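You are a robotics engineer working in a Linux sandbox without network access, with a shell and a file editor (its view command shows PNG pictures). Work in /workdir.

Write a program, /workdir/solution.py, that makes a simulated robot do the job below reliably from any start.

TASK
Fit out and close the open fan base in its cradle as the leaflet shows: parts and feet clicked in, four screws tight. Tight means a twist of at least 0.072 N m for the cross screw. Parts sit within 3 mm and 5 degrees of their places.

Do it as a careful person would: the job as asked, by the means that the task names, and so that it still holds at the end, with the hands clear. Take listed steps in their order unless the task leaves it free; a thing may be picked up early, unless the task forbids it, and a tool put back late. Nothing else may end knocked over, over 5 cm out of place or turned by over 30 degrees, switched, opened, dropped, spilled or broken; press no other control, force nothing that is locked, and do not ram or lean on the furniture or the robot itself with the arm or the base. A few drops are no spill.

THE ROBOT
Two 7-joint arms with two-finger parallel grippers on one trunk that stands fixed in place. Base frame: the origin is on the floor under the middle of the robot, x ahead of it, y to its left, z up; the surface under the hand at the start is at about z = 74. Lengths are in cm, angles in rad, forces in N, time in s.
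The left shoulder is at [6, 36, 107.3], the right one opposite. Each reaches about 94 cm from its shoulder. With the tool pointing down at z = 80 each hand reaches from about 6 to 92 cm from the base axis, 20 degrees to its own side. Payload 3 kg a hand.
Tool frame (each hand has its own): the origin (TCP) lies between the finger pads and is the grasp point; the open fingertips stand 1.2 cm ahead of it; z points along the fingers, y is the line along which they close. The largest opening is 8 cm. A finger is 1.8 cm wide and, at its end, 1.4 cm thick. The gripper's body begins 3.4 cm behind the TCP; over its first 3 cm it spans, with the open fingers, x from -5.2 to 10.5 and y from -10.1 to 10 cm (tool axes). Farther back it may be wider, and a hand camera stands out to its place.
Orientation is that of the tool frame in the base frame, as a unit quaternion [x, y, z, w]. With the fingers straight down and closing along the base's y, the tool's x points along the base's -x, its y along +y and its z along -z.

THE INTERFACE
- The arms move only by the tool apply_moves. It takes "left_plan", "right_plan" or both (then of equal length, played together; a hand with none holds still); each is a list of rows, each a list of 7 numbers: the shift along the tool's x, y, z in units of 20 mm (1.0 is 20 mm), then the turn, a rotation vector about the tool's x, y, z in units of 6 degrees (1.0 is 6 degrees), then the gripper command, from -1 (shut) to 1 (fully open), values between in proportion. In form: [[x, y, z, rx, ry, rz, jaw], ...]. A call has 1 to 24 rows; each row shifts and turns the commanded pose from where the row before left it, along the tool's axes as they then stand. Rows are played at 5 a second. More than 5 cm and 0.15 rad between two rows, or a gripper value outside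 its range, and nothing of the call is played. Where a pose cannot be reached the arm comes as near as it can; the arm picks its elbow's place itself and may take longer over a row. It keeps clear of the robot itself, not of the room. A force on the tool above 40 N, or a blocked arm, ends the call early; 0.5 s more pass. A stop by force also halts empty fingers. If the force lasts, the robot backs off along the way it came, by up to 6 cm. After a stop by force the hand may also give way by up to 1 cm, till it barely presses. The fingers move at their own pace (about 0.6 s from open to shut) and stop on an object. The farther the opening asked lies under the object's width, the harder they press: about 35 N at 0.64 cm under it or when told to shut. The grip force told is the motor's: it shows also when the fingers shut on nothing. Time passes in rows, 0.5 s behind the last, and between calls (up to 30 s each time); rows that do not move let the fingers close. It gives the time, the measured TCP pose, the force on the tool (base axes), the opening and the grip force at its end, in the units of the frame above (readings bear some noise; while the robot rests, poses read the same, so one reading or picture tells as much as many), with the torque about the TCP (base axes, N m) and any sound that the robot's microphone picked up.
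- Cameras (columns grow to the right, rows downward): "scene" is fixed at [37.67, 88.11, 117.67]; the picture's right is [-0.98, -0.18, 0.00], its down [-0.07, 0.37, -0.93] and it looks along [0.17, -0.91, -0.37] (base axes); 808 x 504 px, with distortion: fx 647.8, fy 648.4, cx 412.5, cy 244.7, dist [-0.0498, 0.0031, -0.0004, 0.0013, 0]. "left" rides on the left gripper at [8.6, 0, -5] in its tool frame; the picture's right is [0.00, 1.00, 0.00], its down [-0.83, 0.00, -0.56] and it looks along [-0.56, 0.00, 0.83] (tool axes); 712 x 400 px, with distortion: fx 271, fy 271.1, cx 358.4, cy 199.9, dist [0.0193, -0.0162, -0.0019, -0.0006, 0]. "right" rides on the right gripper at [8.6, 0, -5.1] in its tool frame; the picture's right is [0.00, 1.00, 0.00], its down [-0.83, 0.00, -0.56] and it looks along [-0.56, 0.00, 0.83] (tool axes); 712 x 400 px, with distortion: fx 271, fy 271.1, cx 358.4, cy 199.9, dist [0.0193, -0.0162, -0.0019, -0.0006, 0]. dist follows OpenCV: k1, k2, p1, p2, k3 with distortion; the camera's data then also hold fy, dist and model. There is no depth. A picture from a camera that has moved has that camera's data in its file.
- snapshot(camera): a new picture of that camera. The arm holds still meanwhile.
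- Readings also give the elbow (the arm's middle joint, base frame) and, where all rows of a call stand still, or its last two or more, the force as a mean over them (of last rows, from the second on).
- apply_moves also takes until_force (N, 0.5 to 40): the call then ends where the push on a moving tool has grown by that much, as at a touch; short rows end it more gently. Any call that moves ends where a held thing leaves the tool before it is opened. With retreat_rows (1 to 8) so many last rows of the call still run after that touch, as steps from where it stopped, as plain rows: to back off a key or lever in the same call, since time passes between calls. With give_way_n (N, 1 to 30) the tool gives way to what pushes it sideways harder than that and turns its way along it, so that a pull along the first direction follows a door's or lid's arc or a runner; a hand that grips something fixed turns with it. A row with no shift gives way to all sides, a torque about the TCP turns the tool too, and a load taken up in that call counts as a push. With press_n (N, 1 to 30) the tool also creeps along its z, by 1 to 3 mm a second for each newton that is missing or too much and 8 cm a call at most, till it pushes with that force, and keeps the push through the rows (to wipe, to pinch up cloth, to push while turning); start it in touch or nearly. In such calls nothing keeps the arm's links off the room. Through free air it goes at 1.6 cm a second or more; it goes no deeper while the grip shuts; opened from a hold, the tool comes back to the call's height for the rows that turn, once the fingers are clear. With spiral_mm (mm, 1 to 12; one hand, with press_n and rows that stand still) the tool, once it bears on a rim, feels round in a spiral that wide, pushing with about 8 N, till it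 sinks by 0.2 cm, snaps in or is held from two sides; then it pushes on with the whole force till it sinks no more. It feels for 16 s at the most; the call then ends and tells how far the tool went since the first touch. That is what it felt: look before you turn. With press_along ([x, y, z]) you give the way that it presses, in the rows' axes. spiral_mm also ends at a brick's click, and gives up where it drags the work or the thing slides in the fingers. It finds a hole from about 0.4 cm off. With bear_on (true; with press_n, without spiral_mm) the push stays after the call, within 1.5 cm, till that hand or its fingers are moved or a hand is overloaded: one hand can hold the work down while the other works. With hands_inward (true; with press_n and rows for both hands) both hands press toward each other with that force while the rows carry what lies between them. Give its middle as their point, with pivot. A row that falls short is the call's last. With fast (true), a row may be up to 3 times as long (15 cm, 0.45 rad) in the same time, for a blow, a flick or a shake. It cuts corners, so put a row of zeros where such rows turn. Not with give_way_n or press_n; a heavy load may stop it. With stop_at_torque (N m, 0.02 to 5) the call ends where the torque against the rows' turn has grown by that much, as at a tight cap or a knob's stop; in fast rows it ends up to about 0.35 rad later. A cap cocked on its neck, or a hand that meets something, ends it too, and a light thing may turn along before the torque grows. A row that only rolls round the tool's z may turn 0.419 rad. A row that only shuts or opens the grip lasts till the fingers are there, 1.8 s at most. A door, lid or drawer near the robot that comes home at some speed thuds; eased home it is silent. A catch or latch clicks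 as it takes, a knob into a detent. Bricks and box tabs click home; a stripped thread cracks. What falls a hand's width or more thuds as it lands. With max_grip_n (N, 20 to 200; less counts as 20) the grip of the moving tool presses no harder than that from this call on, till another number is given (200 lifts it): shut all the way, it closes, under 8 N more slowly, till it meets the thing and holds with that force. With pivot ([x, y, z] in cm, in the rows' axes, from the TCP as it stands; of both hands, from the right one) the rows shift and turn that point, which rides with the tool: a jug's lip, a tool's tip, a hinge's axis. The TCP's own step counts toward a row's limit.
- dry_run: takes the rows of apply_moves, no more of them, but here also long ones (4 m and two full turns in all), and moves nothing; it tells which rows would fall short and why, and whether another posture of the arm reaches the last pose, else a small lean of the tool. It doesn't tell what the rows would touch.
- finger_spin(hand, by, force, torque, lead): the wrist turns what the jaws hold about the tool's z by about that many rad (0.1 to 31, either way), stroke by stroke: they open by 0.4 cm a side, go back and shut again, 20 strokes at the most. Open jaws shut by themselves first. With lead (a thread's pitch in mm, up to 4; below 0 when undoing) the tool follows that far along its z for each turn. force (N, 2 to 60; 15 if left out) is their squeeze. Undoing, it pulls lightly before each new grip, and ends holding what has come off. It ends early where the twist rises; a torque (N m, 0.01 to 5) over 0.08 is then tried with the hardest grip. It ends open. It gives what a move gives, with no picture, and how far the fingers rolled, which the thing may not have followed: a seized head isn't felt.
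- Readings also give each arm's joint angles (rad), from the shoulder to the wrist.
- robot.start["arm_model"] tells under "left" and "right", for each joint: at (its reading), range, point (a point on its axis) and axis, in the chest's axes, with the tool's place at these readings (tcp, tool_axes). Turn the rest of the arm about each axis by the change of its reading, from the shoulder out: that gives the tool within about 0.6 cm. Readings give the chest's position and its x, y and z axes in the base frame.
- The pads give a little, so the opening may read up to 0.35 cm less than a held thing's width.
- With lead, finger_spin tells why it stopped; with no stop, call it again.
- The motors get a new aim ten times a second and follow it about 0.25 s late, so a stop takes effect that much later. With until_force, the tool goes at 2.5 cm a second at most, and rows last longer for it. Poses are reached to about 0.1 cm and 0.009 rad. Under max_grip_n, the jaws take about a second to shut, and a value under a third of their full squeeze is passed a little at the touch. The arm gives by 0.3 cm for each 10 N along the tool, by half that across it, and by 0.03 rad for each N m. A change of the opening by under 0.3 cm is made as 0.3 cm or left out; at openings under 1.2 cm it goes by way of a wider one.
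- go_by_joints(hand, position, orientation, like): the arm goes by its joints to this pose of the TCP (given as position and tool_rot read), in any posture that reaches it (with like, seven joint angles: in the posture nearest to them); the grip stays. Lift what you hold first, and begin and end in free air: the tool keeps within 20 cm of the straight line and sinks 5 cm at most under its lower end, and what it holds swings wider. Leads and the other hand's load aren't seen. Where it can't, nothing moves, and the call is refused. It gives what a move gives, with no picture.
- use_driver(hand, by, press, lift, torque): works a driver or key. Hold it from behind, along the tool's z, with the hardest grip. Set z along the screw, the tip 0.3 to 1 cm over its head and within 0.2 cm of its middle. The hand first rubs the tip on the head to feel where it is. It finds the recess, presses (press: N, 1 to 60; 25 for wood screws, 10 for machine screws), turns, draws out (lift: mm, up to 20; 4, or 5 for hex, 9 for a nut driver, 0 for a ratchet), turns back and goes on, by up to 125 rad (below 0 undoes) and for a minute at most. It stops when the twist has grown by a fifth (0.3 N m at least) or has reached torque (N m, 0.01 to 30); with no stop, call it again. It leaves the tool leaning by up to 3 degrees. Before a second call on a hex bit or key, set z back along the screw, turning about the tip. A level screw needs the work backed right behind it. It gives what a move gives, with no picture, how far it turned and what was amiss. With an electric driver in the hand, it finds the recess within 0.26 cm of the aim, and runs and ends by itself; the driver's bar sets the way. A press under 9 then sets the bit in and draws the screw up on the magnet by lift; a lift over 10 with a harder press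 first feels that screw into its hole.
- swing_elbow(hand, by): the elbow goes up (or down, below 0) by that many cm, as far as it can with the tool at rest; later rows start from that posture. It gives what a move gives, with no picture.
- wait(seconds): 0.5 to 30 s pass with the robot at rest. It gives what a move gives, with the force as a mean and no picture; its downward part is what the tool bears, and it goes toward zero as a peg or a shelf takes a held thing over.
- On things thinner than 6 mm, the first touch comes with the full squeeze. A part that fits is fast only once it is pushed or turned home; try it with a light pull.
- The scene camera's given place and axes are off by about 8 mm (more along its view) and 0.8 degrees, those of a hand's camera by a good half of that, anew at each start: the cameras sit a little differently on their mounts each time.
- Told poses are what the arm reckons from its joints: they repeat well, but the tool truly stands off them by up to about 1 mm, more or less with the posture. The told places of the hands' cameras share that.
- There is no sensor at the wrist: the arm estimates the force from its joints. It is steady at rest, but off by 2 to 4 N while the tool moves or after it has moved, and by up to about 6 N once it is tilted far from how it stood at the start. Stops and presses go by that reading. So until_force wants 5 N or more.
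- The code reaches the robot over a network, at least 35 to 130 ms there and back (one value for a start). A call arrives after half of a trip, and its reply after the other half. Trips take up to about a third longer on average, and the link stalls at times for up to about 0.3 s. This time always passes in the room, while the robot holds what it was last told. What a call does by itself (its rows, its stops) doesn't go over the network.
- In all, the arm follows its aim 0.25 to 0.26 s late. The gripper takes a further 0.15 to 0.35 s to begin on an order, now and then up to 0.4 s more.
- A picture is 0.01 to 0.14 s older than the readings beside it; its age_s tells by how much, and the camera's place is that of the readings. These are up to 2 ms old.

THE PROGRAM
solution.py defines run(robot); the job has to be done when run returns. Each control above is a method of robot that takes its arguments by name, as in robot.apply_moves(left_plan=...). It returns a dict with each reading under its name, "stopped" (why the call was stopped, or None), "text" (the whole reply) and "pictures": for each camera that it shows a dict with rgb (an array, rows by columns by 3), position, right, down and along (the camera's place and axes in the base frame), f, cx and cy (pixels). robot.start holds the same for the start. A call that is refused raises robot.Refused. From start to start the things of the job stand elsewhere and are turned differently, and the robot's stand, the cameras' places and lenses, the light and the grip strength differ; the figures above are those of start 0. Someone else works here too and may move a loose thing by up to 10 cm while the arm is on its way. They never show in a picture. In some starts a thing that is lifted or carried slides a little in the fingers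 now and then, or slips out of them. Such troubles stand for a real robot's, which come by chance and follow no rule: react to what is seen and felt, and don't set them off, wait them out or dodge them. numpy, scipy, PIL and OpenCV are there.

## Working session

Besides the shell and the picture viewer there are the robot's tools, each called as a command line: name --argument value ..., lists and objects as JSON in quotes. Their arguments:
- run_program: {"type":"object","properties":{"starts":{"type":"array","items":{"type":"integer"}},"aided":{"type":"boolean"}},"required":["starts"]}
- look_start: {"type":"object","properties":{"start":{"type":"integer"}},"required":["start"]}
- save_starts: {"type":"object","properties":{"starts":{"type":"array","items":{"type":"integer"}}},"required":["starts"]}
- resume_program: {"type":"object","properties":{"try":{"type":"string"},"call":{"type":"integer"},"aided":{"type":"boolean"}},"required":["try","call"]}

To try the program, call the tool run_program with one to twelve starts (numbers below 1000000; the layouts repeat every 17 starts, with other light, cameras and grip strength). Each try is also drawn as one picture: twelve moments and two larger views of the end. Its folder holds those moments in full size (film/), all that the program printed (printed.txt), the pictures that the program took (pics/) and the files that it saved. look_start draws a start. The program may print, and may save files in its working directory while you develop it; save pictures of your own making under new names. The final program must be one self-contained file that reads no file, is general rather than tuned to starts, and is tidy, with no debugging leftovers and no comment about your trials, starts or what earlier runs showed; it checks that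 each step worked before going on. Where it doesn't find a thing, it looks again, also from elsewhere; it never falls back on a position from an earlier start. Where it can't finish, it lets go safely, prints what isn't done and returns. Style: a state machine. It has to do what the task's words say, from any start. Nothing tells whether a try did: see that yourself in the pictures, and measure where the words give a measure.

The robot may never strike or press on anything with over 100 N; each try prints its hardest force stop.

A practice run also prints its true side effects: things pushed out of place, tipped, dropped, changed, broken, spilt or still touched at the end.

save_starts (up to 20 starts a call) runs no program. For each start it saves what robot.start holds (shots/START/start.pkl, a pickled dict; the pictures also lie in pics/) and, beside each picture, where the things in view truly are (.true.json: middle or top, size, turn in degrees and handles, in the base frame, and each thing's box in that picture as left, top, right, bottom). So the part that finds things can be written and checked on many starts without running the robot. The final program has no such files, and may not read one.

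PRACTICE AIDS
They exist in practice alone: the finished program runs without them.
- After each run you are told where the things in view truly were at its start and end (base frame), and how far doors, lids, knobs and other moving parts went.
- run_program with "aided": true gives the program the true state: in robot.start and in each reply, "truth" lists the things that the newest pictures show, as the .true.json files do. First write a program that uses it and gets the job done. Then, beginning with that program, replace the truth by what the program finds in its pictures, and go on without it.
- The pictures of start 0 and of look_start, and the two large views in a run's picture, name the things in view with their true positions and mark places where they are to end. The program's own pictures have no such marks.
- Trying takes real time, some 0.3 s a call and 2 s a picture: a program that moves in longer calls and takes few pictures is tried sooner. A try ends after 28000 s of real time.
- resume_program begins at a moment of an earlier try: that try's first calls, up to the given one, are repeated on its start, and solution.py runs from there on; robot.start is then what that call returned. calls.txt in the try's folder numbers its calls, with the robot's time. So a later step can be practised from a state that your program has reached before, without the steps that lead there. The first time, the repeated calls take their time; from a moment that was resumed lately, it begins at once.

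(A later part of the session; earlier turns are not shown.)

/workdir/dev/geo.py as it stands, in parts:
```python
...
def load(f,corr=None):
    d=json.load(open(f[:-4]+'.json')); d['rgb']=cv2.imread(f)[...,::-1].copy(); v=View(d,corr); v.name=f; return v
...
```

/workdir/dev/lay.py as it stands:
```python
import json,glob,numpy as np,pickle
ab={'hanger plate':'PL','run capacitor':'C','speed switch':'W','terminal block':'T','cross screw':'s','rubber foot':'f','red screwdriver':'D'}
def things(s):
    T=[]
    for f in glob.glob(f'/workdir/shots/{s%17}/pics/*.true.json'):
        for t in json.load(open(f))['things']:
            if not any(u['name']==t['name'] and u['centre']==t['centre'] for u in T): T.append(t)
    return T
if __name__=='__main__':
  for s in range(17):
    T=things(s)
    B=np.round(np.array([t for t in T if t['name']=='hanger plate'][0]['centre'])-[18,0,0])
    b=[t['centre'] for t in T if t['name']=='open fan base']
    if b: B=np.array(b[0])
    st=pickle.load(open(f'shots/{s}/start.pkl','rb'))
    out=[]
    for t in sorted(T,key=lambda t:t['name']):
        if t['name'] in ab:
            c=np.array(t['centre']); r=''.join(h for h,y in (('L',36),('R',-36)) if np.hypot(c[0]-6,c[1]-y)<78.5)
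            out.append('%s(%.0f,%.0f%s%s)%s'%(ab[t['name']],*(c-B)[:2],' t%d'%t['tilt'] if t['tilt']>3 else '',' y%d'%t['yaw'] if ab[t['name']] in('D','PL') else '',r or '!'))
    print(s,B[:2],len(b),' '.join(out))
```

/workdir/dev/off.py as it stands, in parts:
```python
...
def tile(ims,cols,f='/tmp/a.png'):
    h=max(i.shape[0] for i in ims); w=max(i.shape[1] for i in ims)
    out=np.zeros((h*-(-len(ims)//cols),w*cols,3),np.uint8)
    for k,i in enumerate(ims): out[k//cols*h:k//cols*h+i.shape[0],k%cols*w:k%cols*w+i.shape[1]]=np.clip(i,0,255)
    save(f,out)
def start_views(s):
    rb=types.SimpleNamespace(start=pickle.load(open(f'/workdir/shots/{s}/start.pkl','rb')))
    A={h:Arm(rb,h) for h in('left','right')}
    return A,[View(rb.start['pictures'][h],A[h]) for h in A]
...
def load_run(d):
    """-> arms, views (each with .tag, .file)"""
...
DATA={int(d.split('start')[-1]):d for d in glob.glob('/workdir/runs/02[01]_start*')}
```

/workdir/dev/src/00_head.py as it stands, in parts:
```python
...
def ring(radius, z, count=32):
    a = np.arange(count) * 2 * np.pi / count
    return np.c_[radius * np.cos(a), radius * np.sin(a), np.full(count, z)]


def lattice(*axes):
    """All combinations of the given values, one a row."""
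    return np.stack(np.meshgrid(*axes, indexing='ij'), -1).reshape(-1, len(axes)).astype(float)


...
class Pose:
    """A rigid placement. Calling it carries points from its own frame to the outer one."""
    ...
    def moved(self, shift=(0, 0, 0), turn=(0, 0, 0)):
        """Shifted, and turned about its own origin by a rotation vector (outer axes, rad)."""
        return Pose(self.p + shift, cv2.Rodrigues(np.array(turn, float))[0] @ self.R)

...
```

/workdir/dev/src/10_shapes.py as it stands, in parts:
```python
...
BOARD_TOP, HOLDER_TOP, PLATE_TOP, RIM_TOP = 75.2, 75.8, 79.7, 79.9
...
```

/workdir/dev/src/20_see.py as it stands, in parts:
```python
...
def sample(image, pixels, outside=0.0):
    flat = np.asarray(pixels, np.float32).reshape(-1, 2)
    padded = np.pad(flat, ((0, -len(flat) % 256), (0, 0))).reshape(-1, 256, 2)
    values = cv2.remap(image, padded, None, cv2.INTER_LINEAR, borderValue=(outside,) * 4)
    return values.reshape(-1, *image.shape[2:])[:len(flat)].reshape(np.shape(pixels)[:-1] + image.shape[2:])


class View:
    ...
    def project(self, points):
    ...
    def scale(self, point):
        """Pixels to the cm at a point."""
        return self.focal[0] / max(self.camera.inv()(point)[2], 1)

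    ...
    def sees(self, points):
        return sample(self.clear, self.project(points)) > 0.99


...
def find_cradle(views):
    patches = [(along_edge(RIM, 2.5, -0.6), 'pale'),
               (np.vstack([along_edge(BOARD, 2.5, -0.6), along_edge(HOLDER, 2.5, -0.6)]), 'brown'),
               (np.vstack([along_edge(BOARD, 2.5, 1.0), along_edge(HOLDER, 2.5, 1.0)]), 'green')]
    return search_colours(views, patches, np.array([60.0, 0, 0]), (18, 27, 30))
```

View /tmp/a.png

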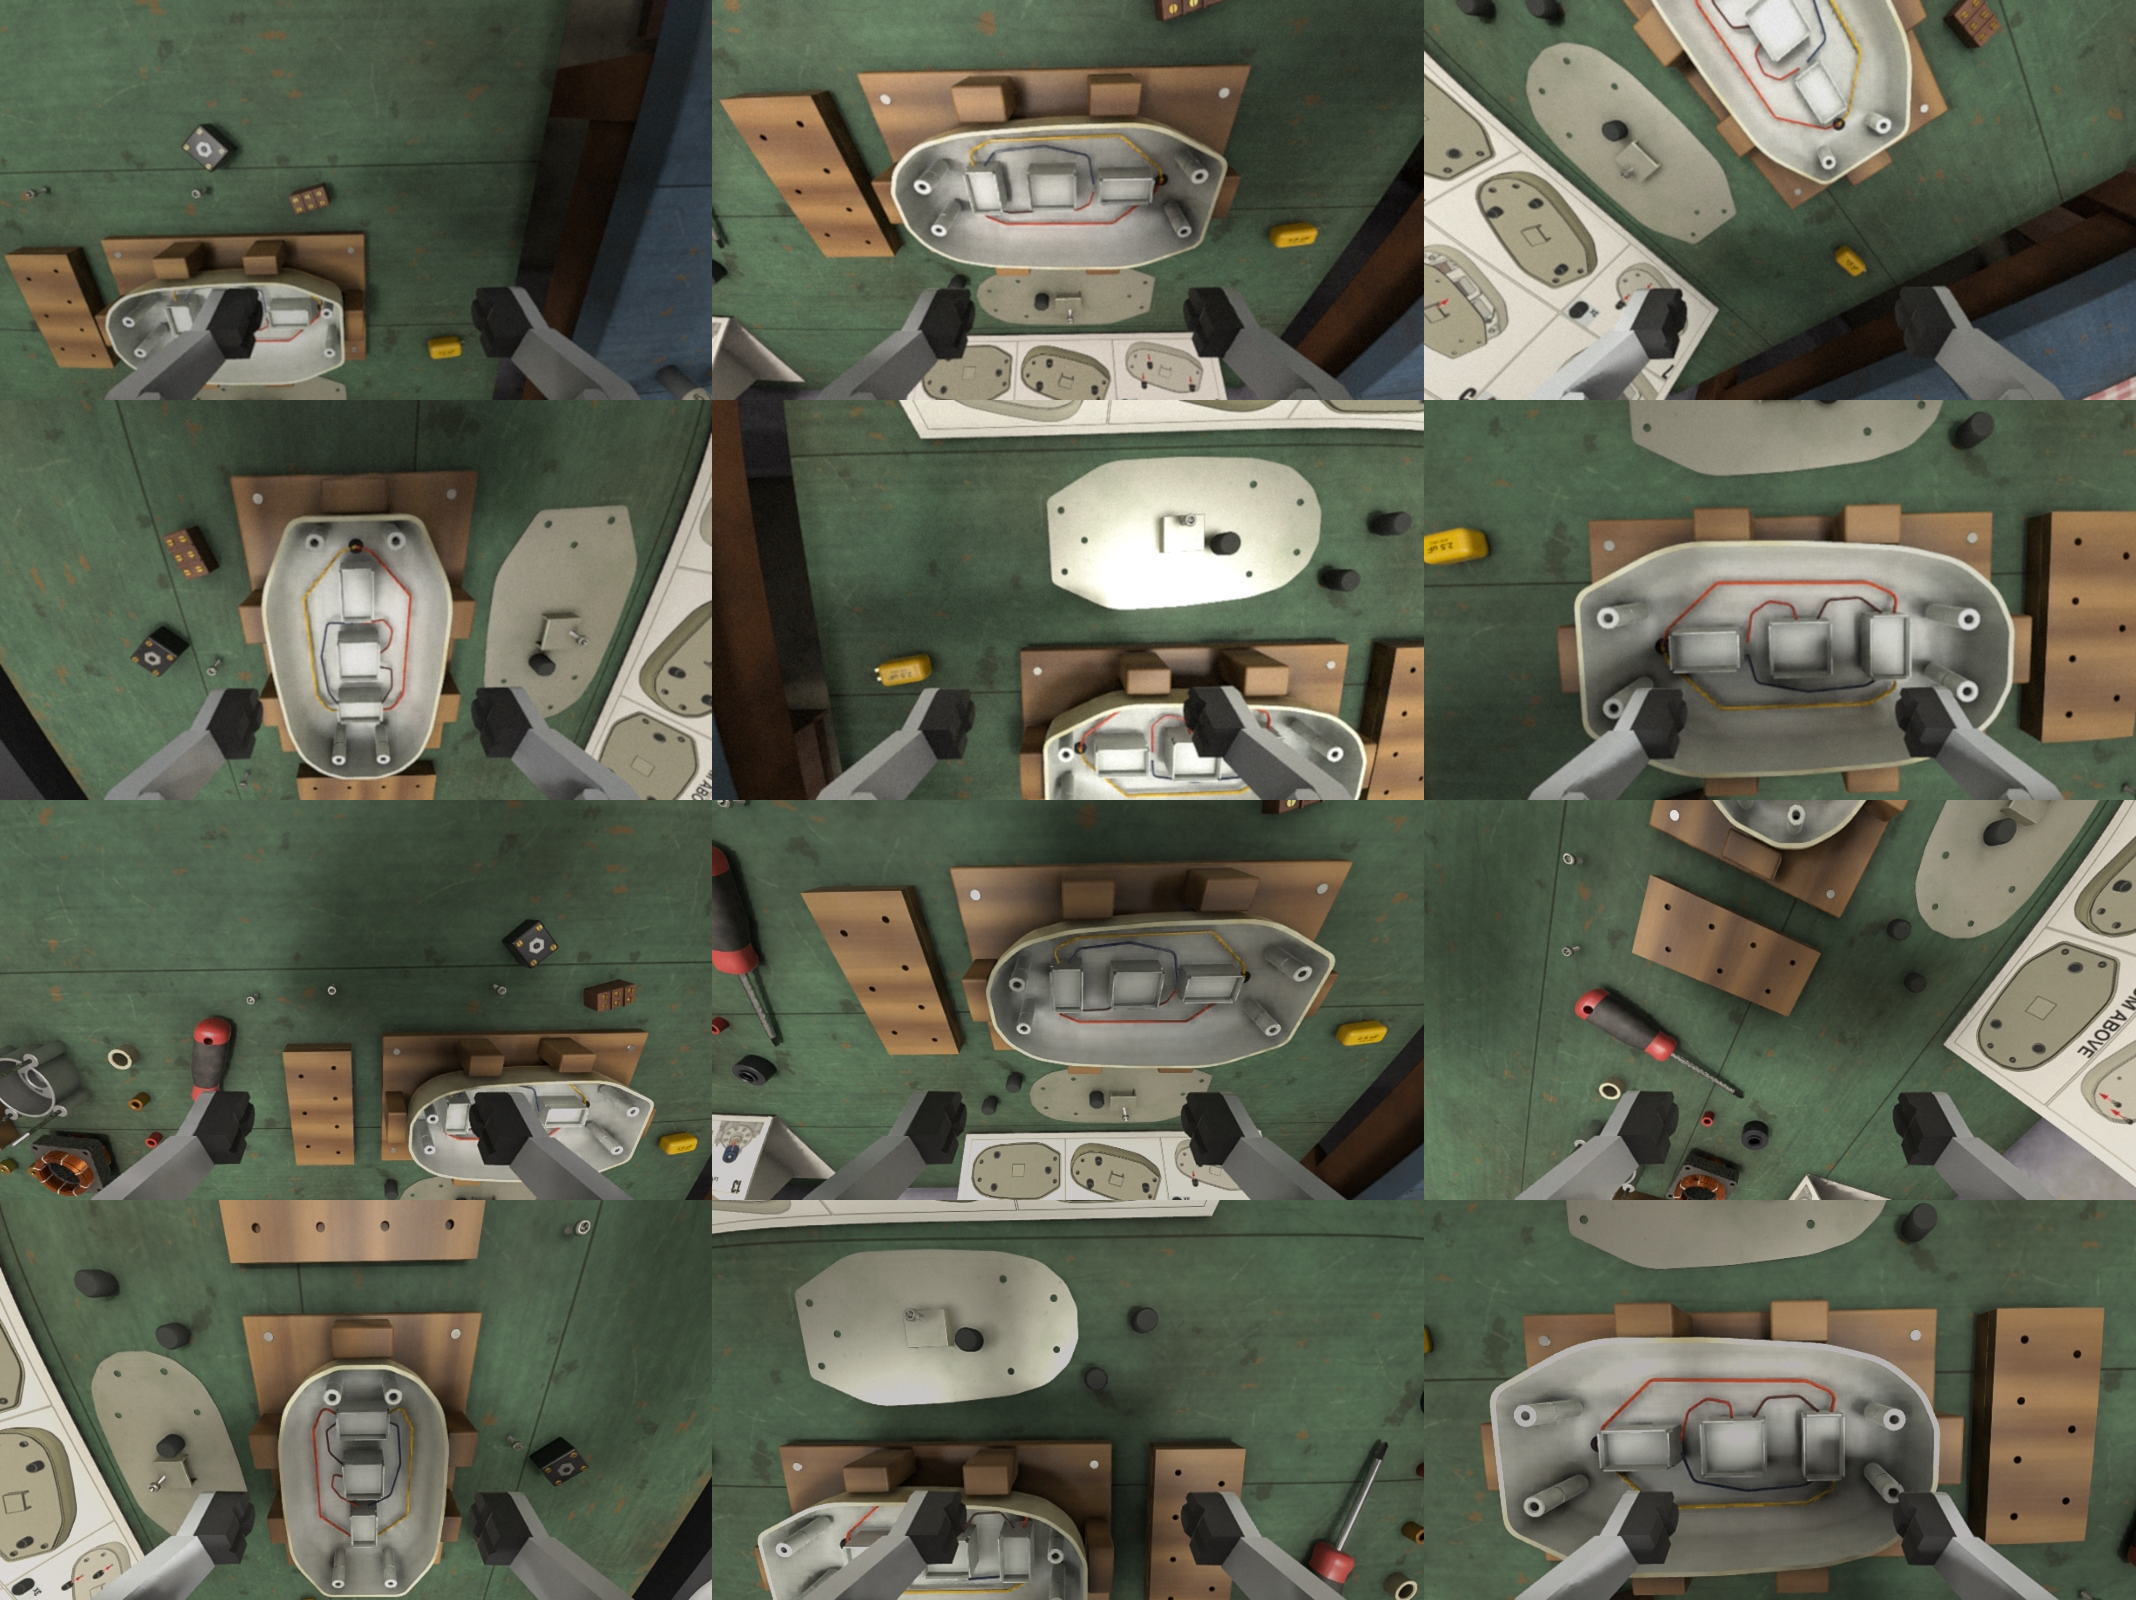

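```bash
cd /workdir/dev && cat >> src/10_shapes.py <<'EOF'

DOTS = lattice([-7, 7], [-12.5, 12.5], [75.24])
SCREW_RACK = lattice([-5.5, -1.5, 2.5, 6.5], [-19.31], [HOLDER_TOP])
FOOT_RACK = lattice([-4.5, 0.5, 5.5], [-22.92], [HOLDER_TOP])
BOSSES = np.array([(-2.5, 10.12, 79.57), (2.0, -9.4, 79.57), (2.5, 10.12, 79.57), (-2.0, -9.4, 79.57)])
SCREW_HOLES = BOSSES * [1, 1, 0]                                             # z = 0 is the plate's top
FOOT_HOLES = np.array([(0, 8.32, 0), (3.6, -5.5, 0), (-3.6, -5.5, 0)])
PLATE_HOLES = np.vstack([SCREW_HOLES, FOOT_HOLES])
EOF
cat > src/22_spots.py <<'EOF'


# Round marks: the colour channel that shows them best, the patch's half size, discs (radius, brightness).
SPOTS = {'boss': (0, 0.6, [(0.5, 1), (0.22, -1.3)]), 'dot': (2, 0.6, [(0.35, 1)]),
         'hole': (0, 0.48, [(0.22, -1)]), 'eye': (0, 0.48, [(0.28, -1)])}


def find_spot(view, kind, frame, point, radius):
    """The pixel of a round mark that lies flat in a frame near a point, or None."""
    channel, half, discs = SPOTS[kind]
    cell = 0.04
    n, m = round(half / cell), round((half + radius) / cell)
    distance = np.hypot(*np.mgrid[-n:n + 1, -n:n + 1]) * cell
    blur = max(0.08, 1.5 / view.scale(frame(point)))
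    template = sum(light * np.clip((r - distance) / blur + 0.5, 0, 1) for r, light in discs)
    steps = np.arange(-m, m + 1) * cell
    patch = sample(view.image, view.project(frame(point + lattice(steps, steps, [0]))))[:, channel]
    match = cv2.matchTemplate(patch.reshape(len(steps), -1), template.astype(np.float32), cv2.TM_CCOEFF_NORMED)
    i, j = np.unravel_index(match.argmax(), match.shape)
    if match[i, j] < 0.75 or min(i, j) == 0 or max(i, j) == len(match) - 1:
        return None
    fine = [(a - c) / (2 * (a - 2 * b + c) - 1e-9) for a, b, c in (match[i - 1:i + 2, j], match[i, j - 1:j + 2])]
    found = point + np.r_[steps[[i + n, j + n]] + cell * np.array(fine), 0]
    return view.project(frame(found)) if view.sees(frame(found + ring(half, 0, 6))).all() else None


def find_spots(views, kind, frame, points, radius):
    """(view, points, pixels) for each view that shows some of the marks."""
    sightings = []
    for view in views:
        pairs = [(p, find_spot(view, kind, frame, p, radius)) for p in points[view.sees(frame(points))]]
        pairs = [pair for pair in pairs if pair[1] is not None]
        if pairs:
            sightings.append((view, *map(np.array, zip(*pairs))))
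    return sightings


def misses(sightings, frame):
    return np.vstack([np.zeros((0, 2))] + [v.project(frame(points)) - pixels for v, points, pixels in sightings])


def solve(errors, doubts):
    """Robust least squares for corrections of about the size of the doubts. Also counts the good marks."""
    fit = least_squares(lambda x: np.r_[errors(x * doubts).ravel(), 0.2 * x], np.zeros(len(doubts)),
                        loss='soft_l1', f_scale=0.4, xtol=1e-4, ftol=1e-5)
    return fit.x * doubts, np.sum(np.linalg.norm(errors(fit.x * doubts), axis=1) < 1.2)


def slid(frame, x, y, turn):
    return frame.moved((x, y, 0), (0, 0, turn))


def calibrate(arm, views, cradle):
    """Finds how the hand's camera sits on its mount, together with the cradle's and the base's place."""
    base = cradle
    for radius in (2.0, 0.7, 0.3):
        fixed = (find_spots(views, 'dot', cradle, DOTS, radius)
                 + find_spots(views, 'hole', cradle, np.vstack([SCREW_RACK, FOOT_RACK]), radius))
        bosses, mount = find_spots(views, 'boss', base, BOSSES, radius), arm.mount

        def errors(x):
            arm.mount = mount + x[:6]
            return np.vstack([misses(fixed, slid(cradle, *x[6:9])), misses(bosses, slid(base, *x[9:]))])
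        x, good = solve(errors, np.r_[[0.5] * 3, [0.01] * 3, [1, 1, 0.05] * 2])
        cradle, base = slid(cradle, *x[6:9]), slid(base, *x[9:])
    return cradle, base, good
EOF
cat > t4.py <<'EOF'
from off import *
out={}
for s in sorted(DATA):
    A,V=load_run(DATA[s]); _,V0=start_views(s); C,_=find_cradle(V0)
    tb=[t for t in things(s) if t['name']=='open fan base']
    for h,a in A.items():
        T=[v for v in V if v.tag=='tour' and v.arm is a]; t=time.time()
        c,b,g=calibrate(a,T,C); dt=time.time()-t
        e=np.vstack([misses(find_spots(T,k,f,p,.3),f) for k,f,p in(('dot',c,DOTS),('hole',c,SCREW_RACK),('hole',c,FOOT_RACK),('boss',b,BOSSES))])
        print(s,h[0],g,len(e),'rms %.2f'%np.sqrt((e**2).mean()),c.p[:2],'%.2f'%c.yaw,b.p[:2],'%.2f'%b.yaw,a.mount[:3],np.degrees(a.mount[3:]),'%.1fs'%dt,tb and tb[0]['centre'][:2])
        out[s,h]=(a.mount,c.p,c.R,b.p,b.R)
pickle.dump(out,open('cal.pkl','wb'))
EOF
python t4.py
```

```text
0 l 47 47 rms 0.15 [58.93 11.  ] 0.01 [58.93 10.99] -0.01 [-0.29  0.04 -0.16] [0.45 0.08 0.28] 0.4s [59.0, 11.0]
0 r 51 53 rms 0.31 [59.01 11.01] -0.00 [59.01 11.01] 0.03 [-0.09 -0.17  0.26] [-0.49 -0.12 -0.11] 0.4s [59.0, 11.0]
1 l 44 44 rms 0.20 [58.91 -9.03] 0.13 [58.94 -9.02] -0.03 [-0.62  0.19 -0.03] [ 0.25 -0.27 -0.16] 0.4s []
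1 r 56 57 rms 0.28 [59.06 -8.94] 0.10 [59.07 -8.92] 0.03 [ 0.3   0.01 -0.04] [ 0.04  0.1  -0.09] 0.4s []
2 l 44 44 rms 0.22 [64.11 -8.99] 0.06 [64.13 -8.97] -0.09 [ 0.    0.02 -0.24] [-0.63 -0.47  0.07] 0.4s [64.0, -9.0]
2 r 56 56 rms 0.26 [63.98 -9.02] -0.02 [63.98 -9.  ] -0.11 [-0.26  0.07 -0.6 ] [-0.41 -0.17 -0.03] 0.4s [64.0, -9.0]
3 l 45 45 rms 0.21 [58.89  1.01] 0.02 [58.9   1.01] -0.00 [-0.35  0.06  0.35] [0.14 0.18 0.07] 0.4s [59.0, 1.0]
3 r 51 51 rms 0.24 [59.06  0.95] -0.08 [59.06  0.97] -0.18 [-0.43  0.31  0.03] [-0.11 -0.03 -0.03] 0.4s [59.0, 1.0]
4 l 48 48 rms 0.20 [58.81  1.04] 0.04 [58.8   1.04] 0.12 [ 0.32 -0.12 -0.02] [-0.24 -0.04  0.21] 0.3s []
4 r 45 46 rms 0.37 [59.  1.] -0.08 [59.01  0.98] 0.04 [-0.28 -0.31  0.42] [-0.46 -0.45  0.15] 0.4s []
5 l 50 50 rms 0.37 [59. -9.] 0.13 [59.   -8.95] 0.06 [-0.14  0.13 -0.14] [-0.14 -0.02 -0.14] 0.3s [59.0, -9.0]
5 r 54 55 rms 0.28 [59.06 -9.06] 0.01 [59.05 -9.05] -0.04 [ 0.43 -0.17 -0.53] [-0.35 -0.26 -0.08] 0.4s [59.0, -9.0]
7 l 47 47 rms 0.28 [58.99  0.88] 0.03 [59.05  0.9 ] -0.37 [ 0.44 -0.33  0.68] [ 0.02 -0.1  -0.17] 0.4s []
7 r 50 52 rms 0.37 [59.14  0.98] -0.12 [59.13  0.99] -0.16 [-0.32 -0.45 -0.05] [ 0.07 -0.   -0.43] 0.4s []
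8 l 48 49 rms 0.26 [64.1 -4. ] 0.07 [64.11 -3.99] 0.08 [ 0.35  0.56 -0.31] [-0.2   0.25 -0.09] 0.4s [64.0, -4.0]
8 r 53 52 rms 0.24 [63.96 -3.94] 0.04 [63.96 -3.93] -0.04 [ 0.27 -0.63 -0.31] [-0.21 -0.18 -0.51] 0.4s [64.0, -4.0]
9 l 48 48 rms 0.18 [64.05 -3.91] 0.07 [64.04 -3.91] 0.07 [-0.26 -0.05 -0.7 ] [ 0.12 -0.02  0.36] 0.4s []
9 r 48 50 rms 0.36 [64.01 -4.03] -0.03 [64.01 -4.03] -0.01 [0.14 0.11 0.7 ] [ 0.21 -0.24  0.16] 0.4s []
10 l 54 55 rms 0.35 [58.94  0.9 ] 0.02 [58.94  0.91] 0.07 [ 0.13 -0.51 -0.4 ] [-0.19  0.4  -0.14] 0.4s [59.0, 1.0]
10 r 54 56 rms 0.36 [59.07  1.01] -0.01 [59.08  1.02] -0.07 [-0.09  0.23  0.69] [-0.13  0.3  -0.66] 0.4s [59.0, 1.0]
11 l 48 49 rms 0.26 [63.99 11.14] 0.11 [63.99 11.18] 0.13 [-0.15  0.14  0.27] [-0.5   0.22 -0.71] 0.4s [64.0, 11.0]
11 r 52 53 rms 0.30 [63.94 10.93] -0.04 [63.95 10.93] -0.06 [ 0.27 -0.31 -0.93] [ 0.55 -0.13  0.1 ] 0.5s [64.0, 11.0]
12 l 50 50 rms 0.28 [59.12 -4.  ] -0.01 [59.13 -3.98] -0.08 [0.25 0.06 0.03] [-0.03 -0.04 -0.54] 0.4s []
12 r 53 54 rms 0.42 [59.   -4.01] -0.09 [59.01 -4.02] -0.15 [0.02 0.41 0.36] [-0.25  0.2   0.09] 0.4s []
13 l 47 47 rms 0.17 [58.97  1.16] 0.12 [59.03  1.16] -0.20 [0.32 0.42 0.23] [ 0.1  -0.15 -0.02] 0.4s [59.0, 1.0]
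13 r 55 56 rms 0.31 [58.92  1.05] 0.17 [58.95  1.06] 0.00 [-0.1  -0.12 -0.12] [ 0.08 -0.21  0.35] 0.4s [59.0, 1.0]
14 l 48 49 rms 0.33 [58.89  1.07] 0.21 [58.9   1.11] 0.23 [ 0.73 -0.36  0.38] [ 0.11 -0.64 -0.7 ] 0.4s []
14 r 54 56 rms 0.38 [59.18  0.95] -0.24 [59.18  0.91] -0.28 [ 0.12  0.29 -0.05] [ 0.16 -0.34 -0.12] 0.4s []
15 l 46 46 rms 0.25 [59.18 -4.06] 0.16 [59.18 -4.05] 0.07 [-0.06 -0.26  0.1 ] [-0.32  0.33 -0.35] 0.4s []
15 r 55 55 rms 0.29 [58.93 -3.99] -0.00 [58.94 -4.  ] -0.03 [ 0.3   0.16 -0.63] [-0.32  0.17  0.28] 0.4s []
16 l 42 43 rms 0.23 [58.92  1.08] 0.05 [58.94  1.1 ] -0.03 [ 0.25 -0.03  0.82] [ 0.03 -0.61  0.35] 0.4s [59.0, 1.0]
16 r 54 54 rms 0.29 [58.98  0.96] -0.03 [58.98  0.95] -0.04 [-0.45  0.18  0.93] [-0.13  0.37 -0.01] 0.4s [59.0, 1.0]
```

```bash
cd /workdir/dev && cat >> off.py <<'EOF'
def load_cal(s):
    A,V=load_run(DATA[s]); cal=pickle.load(open('/workdir/dev/cal.pkl','rb'))
    for h,a in A.items(): a.mount=cal[s,h][0]; a.cradle=Pose(*cal[s,h][1:3]); a.base=Pose(*cal[s,h][3:5])
    return A,V
def crop(v,c,r=2.0,n=200,draw=(),col=((255,0,0),(0,255,255),(255,255,0),(255,0,255))):
    p=v.project(np.array(c,float)); R=r*v.scale(np.array(c,float)); k=n/(2*R)
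    M=np.array([[k,0,n/2-k*p[0]],[0,k,n/2-k*p[1]]])
    im=np.clip(cv2.warpAffine(v.image,M,(n,n),flags=cv2.INTER_CUBIC),0,255).astype(np.uint8).copy()
    for P,cc in zip(draw,col*9):
        for q in (np.asarray(P).reshape(-1,2)-p)*k+n/2: cv2.circle(im,tuple(np.round(q*8).astype(int).tolist()),5,cc,-1,cv2.LINE_AA,3)
    return im
def label(im,t): cv2.putText(im,str(t),(2,12),0,.42,(255,255,255),1,cv2.LINE_AA); return im
EOF
python -c "
from off import *
S=[];F=[]
for s in (0,1,2,4,7,9,3,11):
    A,V=load_cal(s)
    for v in V:
        if v.tag!='tour':
            if 'cross' in v.tag[0]: S.append(label(crop(v,v.tag[1],1.5,150),s))
            if 'foot' in v.tag[0]: F.append(label(crop(v,v.tag[1],2,150),s))
tile(S,12); tile(F,12,'/tmp/b.png')
"
```

```text
(no output)
```

View /tmp/a.png

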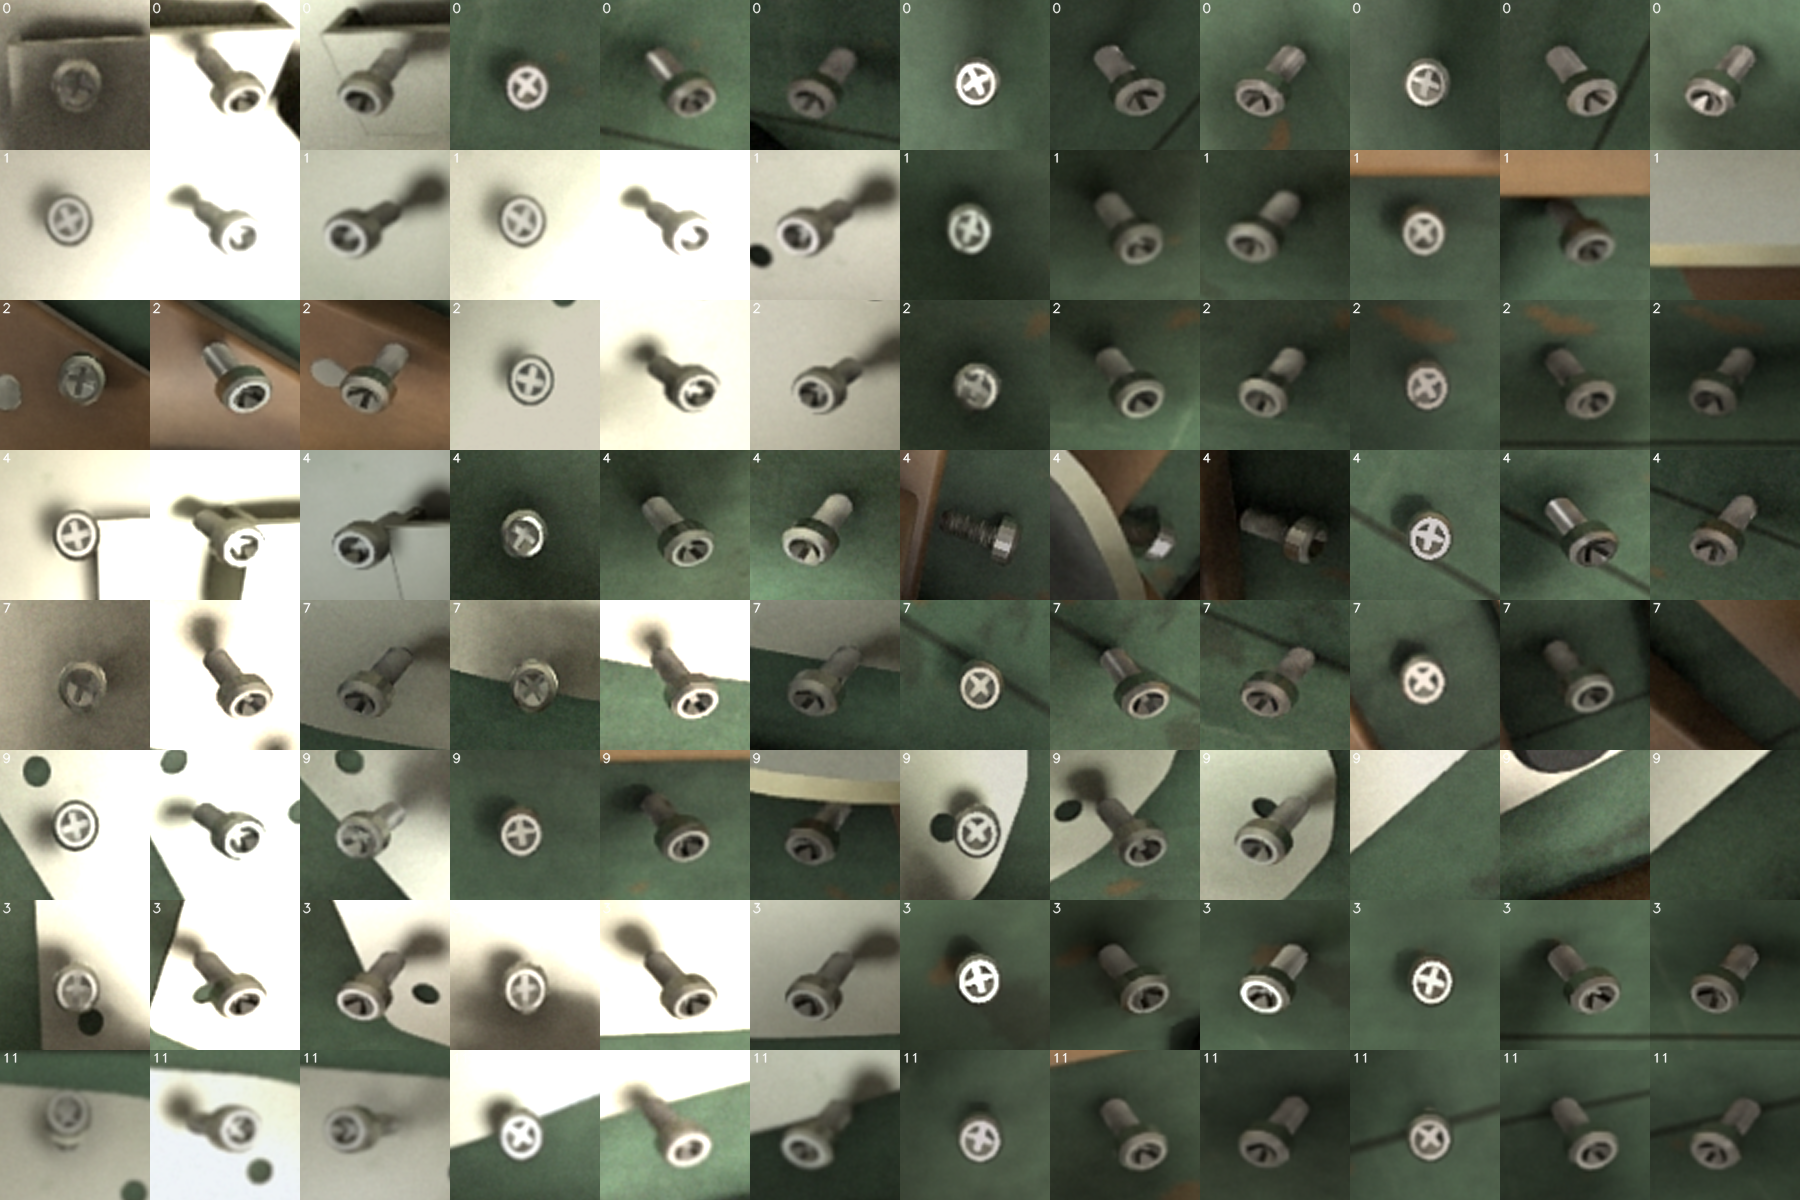

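View /tmp/b.png

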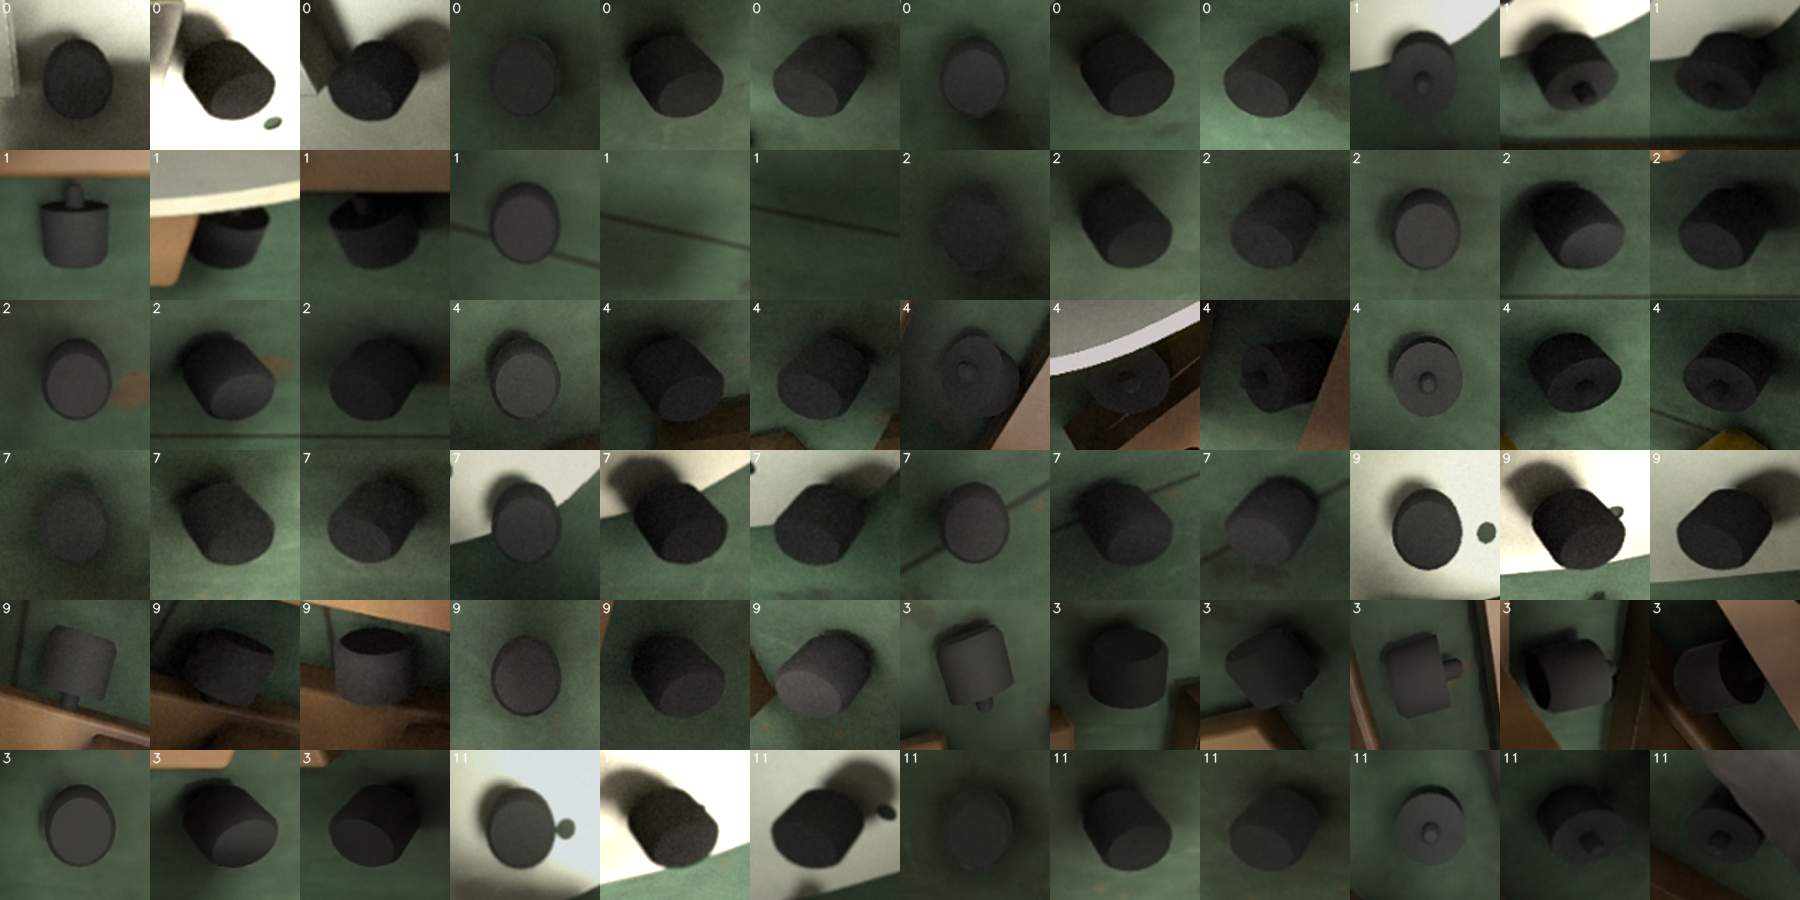

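```bash
cd /workdir/dev && python -c "
from off import *
S=[]
for s in (0,4,3,2):
    A,V=load_cal(s)
    for k in ('capac','switch','termi'):
      for v in V:
        if v.tag!='tour' and k in v.tag[0]: S.append(label(crop(v,v.tag[1],3.2,220),s))
tile(S,9)
for t in things(0): print(t['name'],t.get('size'),t.get('yaw'),t['centre'])
" | grep -E 'capac|switch|termi|cross|foot|plate|driver'
```

```text
hanger plate [22.4, 12.1, 1.3] -88.0 [77.2, 11.0, 74.6]
run capacitor [4.5, 2.0, 1.8] 99.0 [66.2, 35.2, 74.9]
speed switch [3.4, 3.0, 2.1] -137.0 [40.8, 10.6, 75.0]
terminal block [2.0, 3.6, 1.9] 15.0 [46.1, 19.6, 74.9]
cross screw [0.9, 0.9, 1.6] -137.0 [45.8, -16.2, 74.8]
cross screw [0.9, 0.9, 1.6] -107.0 [78.0, 11.7, 76.1]
cross screw [0.9, 0.9, 1.6] 162.0 [44.9, -8.1, 74.8]
cross screw [0.9, 0.9, 1.6] -24.0 [45.2, 8.5, 74.8]
rubber foot [1.8, 1.8, 1.9] 172.0 [76.3, 8.2, 75.1]
rubber foot [1.8, 1.8, 1.9] 141.0 [77.6, -5.3, 75.0]
rubber foot [1.8, 1.8, 1.9] 88.0 [73.2, -1.6, 75.0]
red screwdriver [20.4, 3.4, 3.1] -18.0 [57.7, -23.3, 75.5]
```

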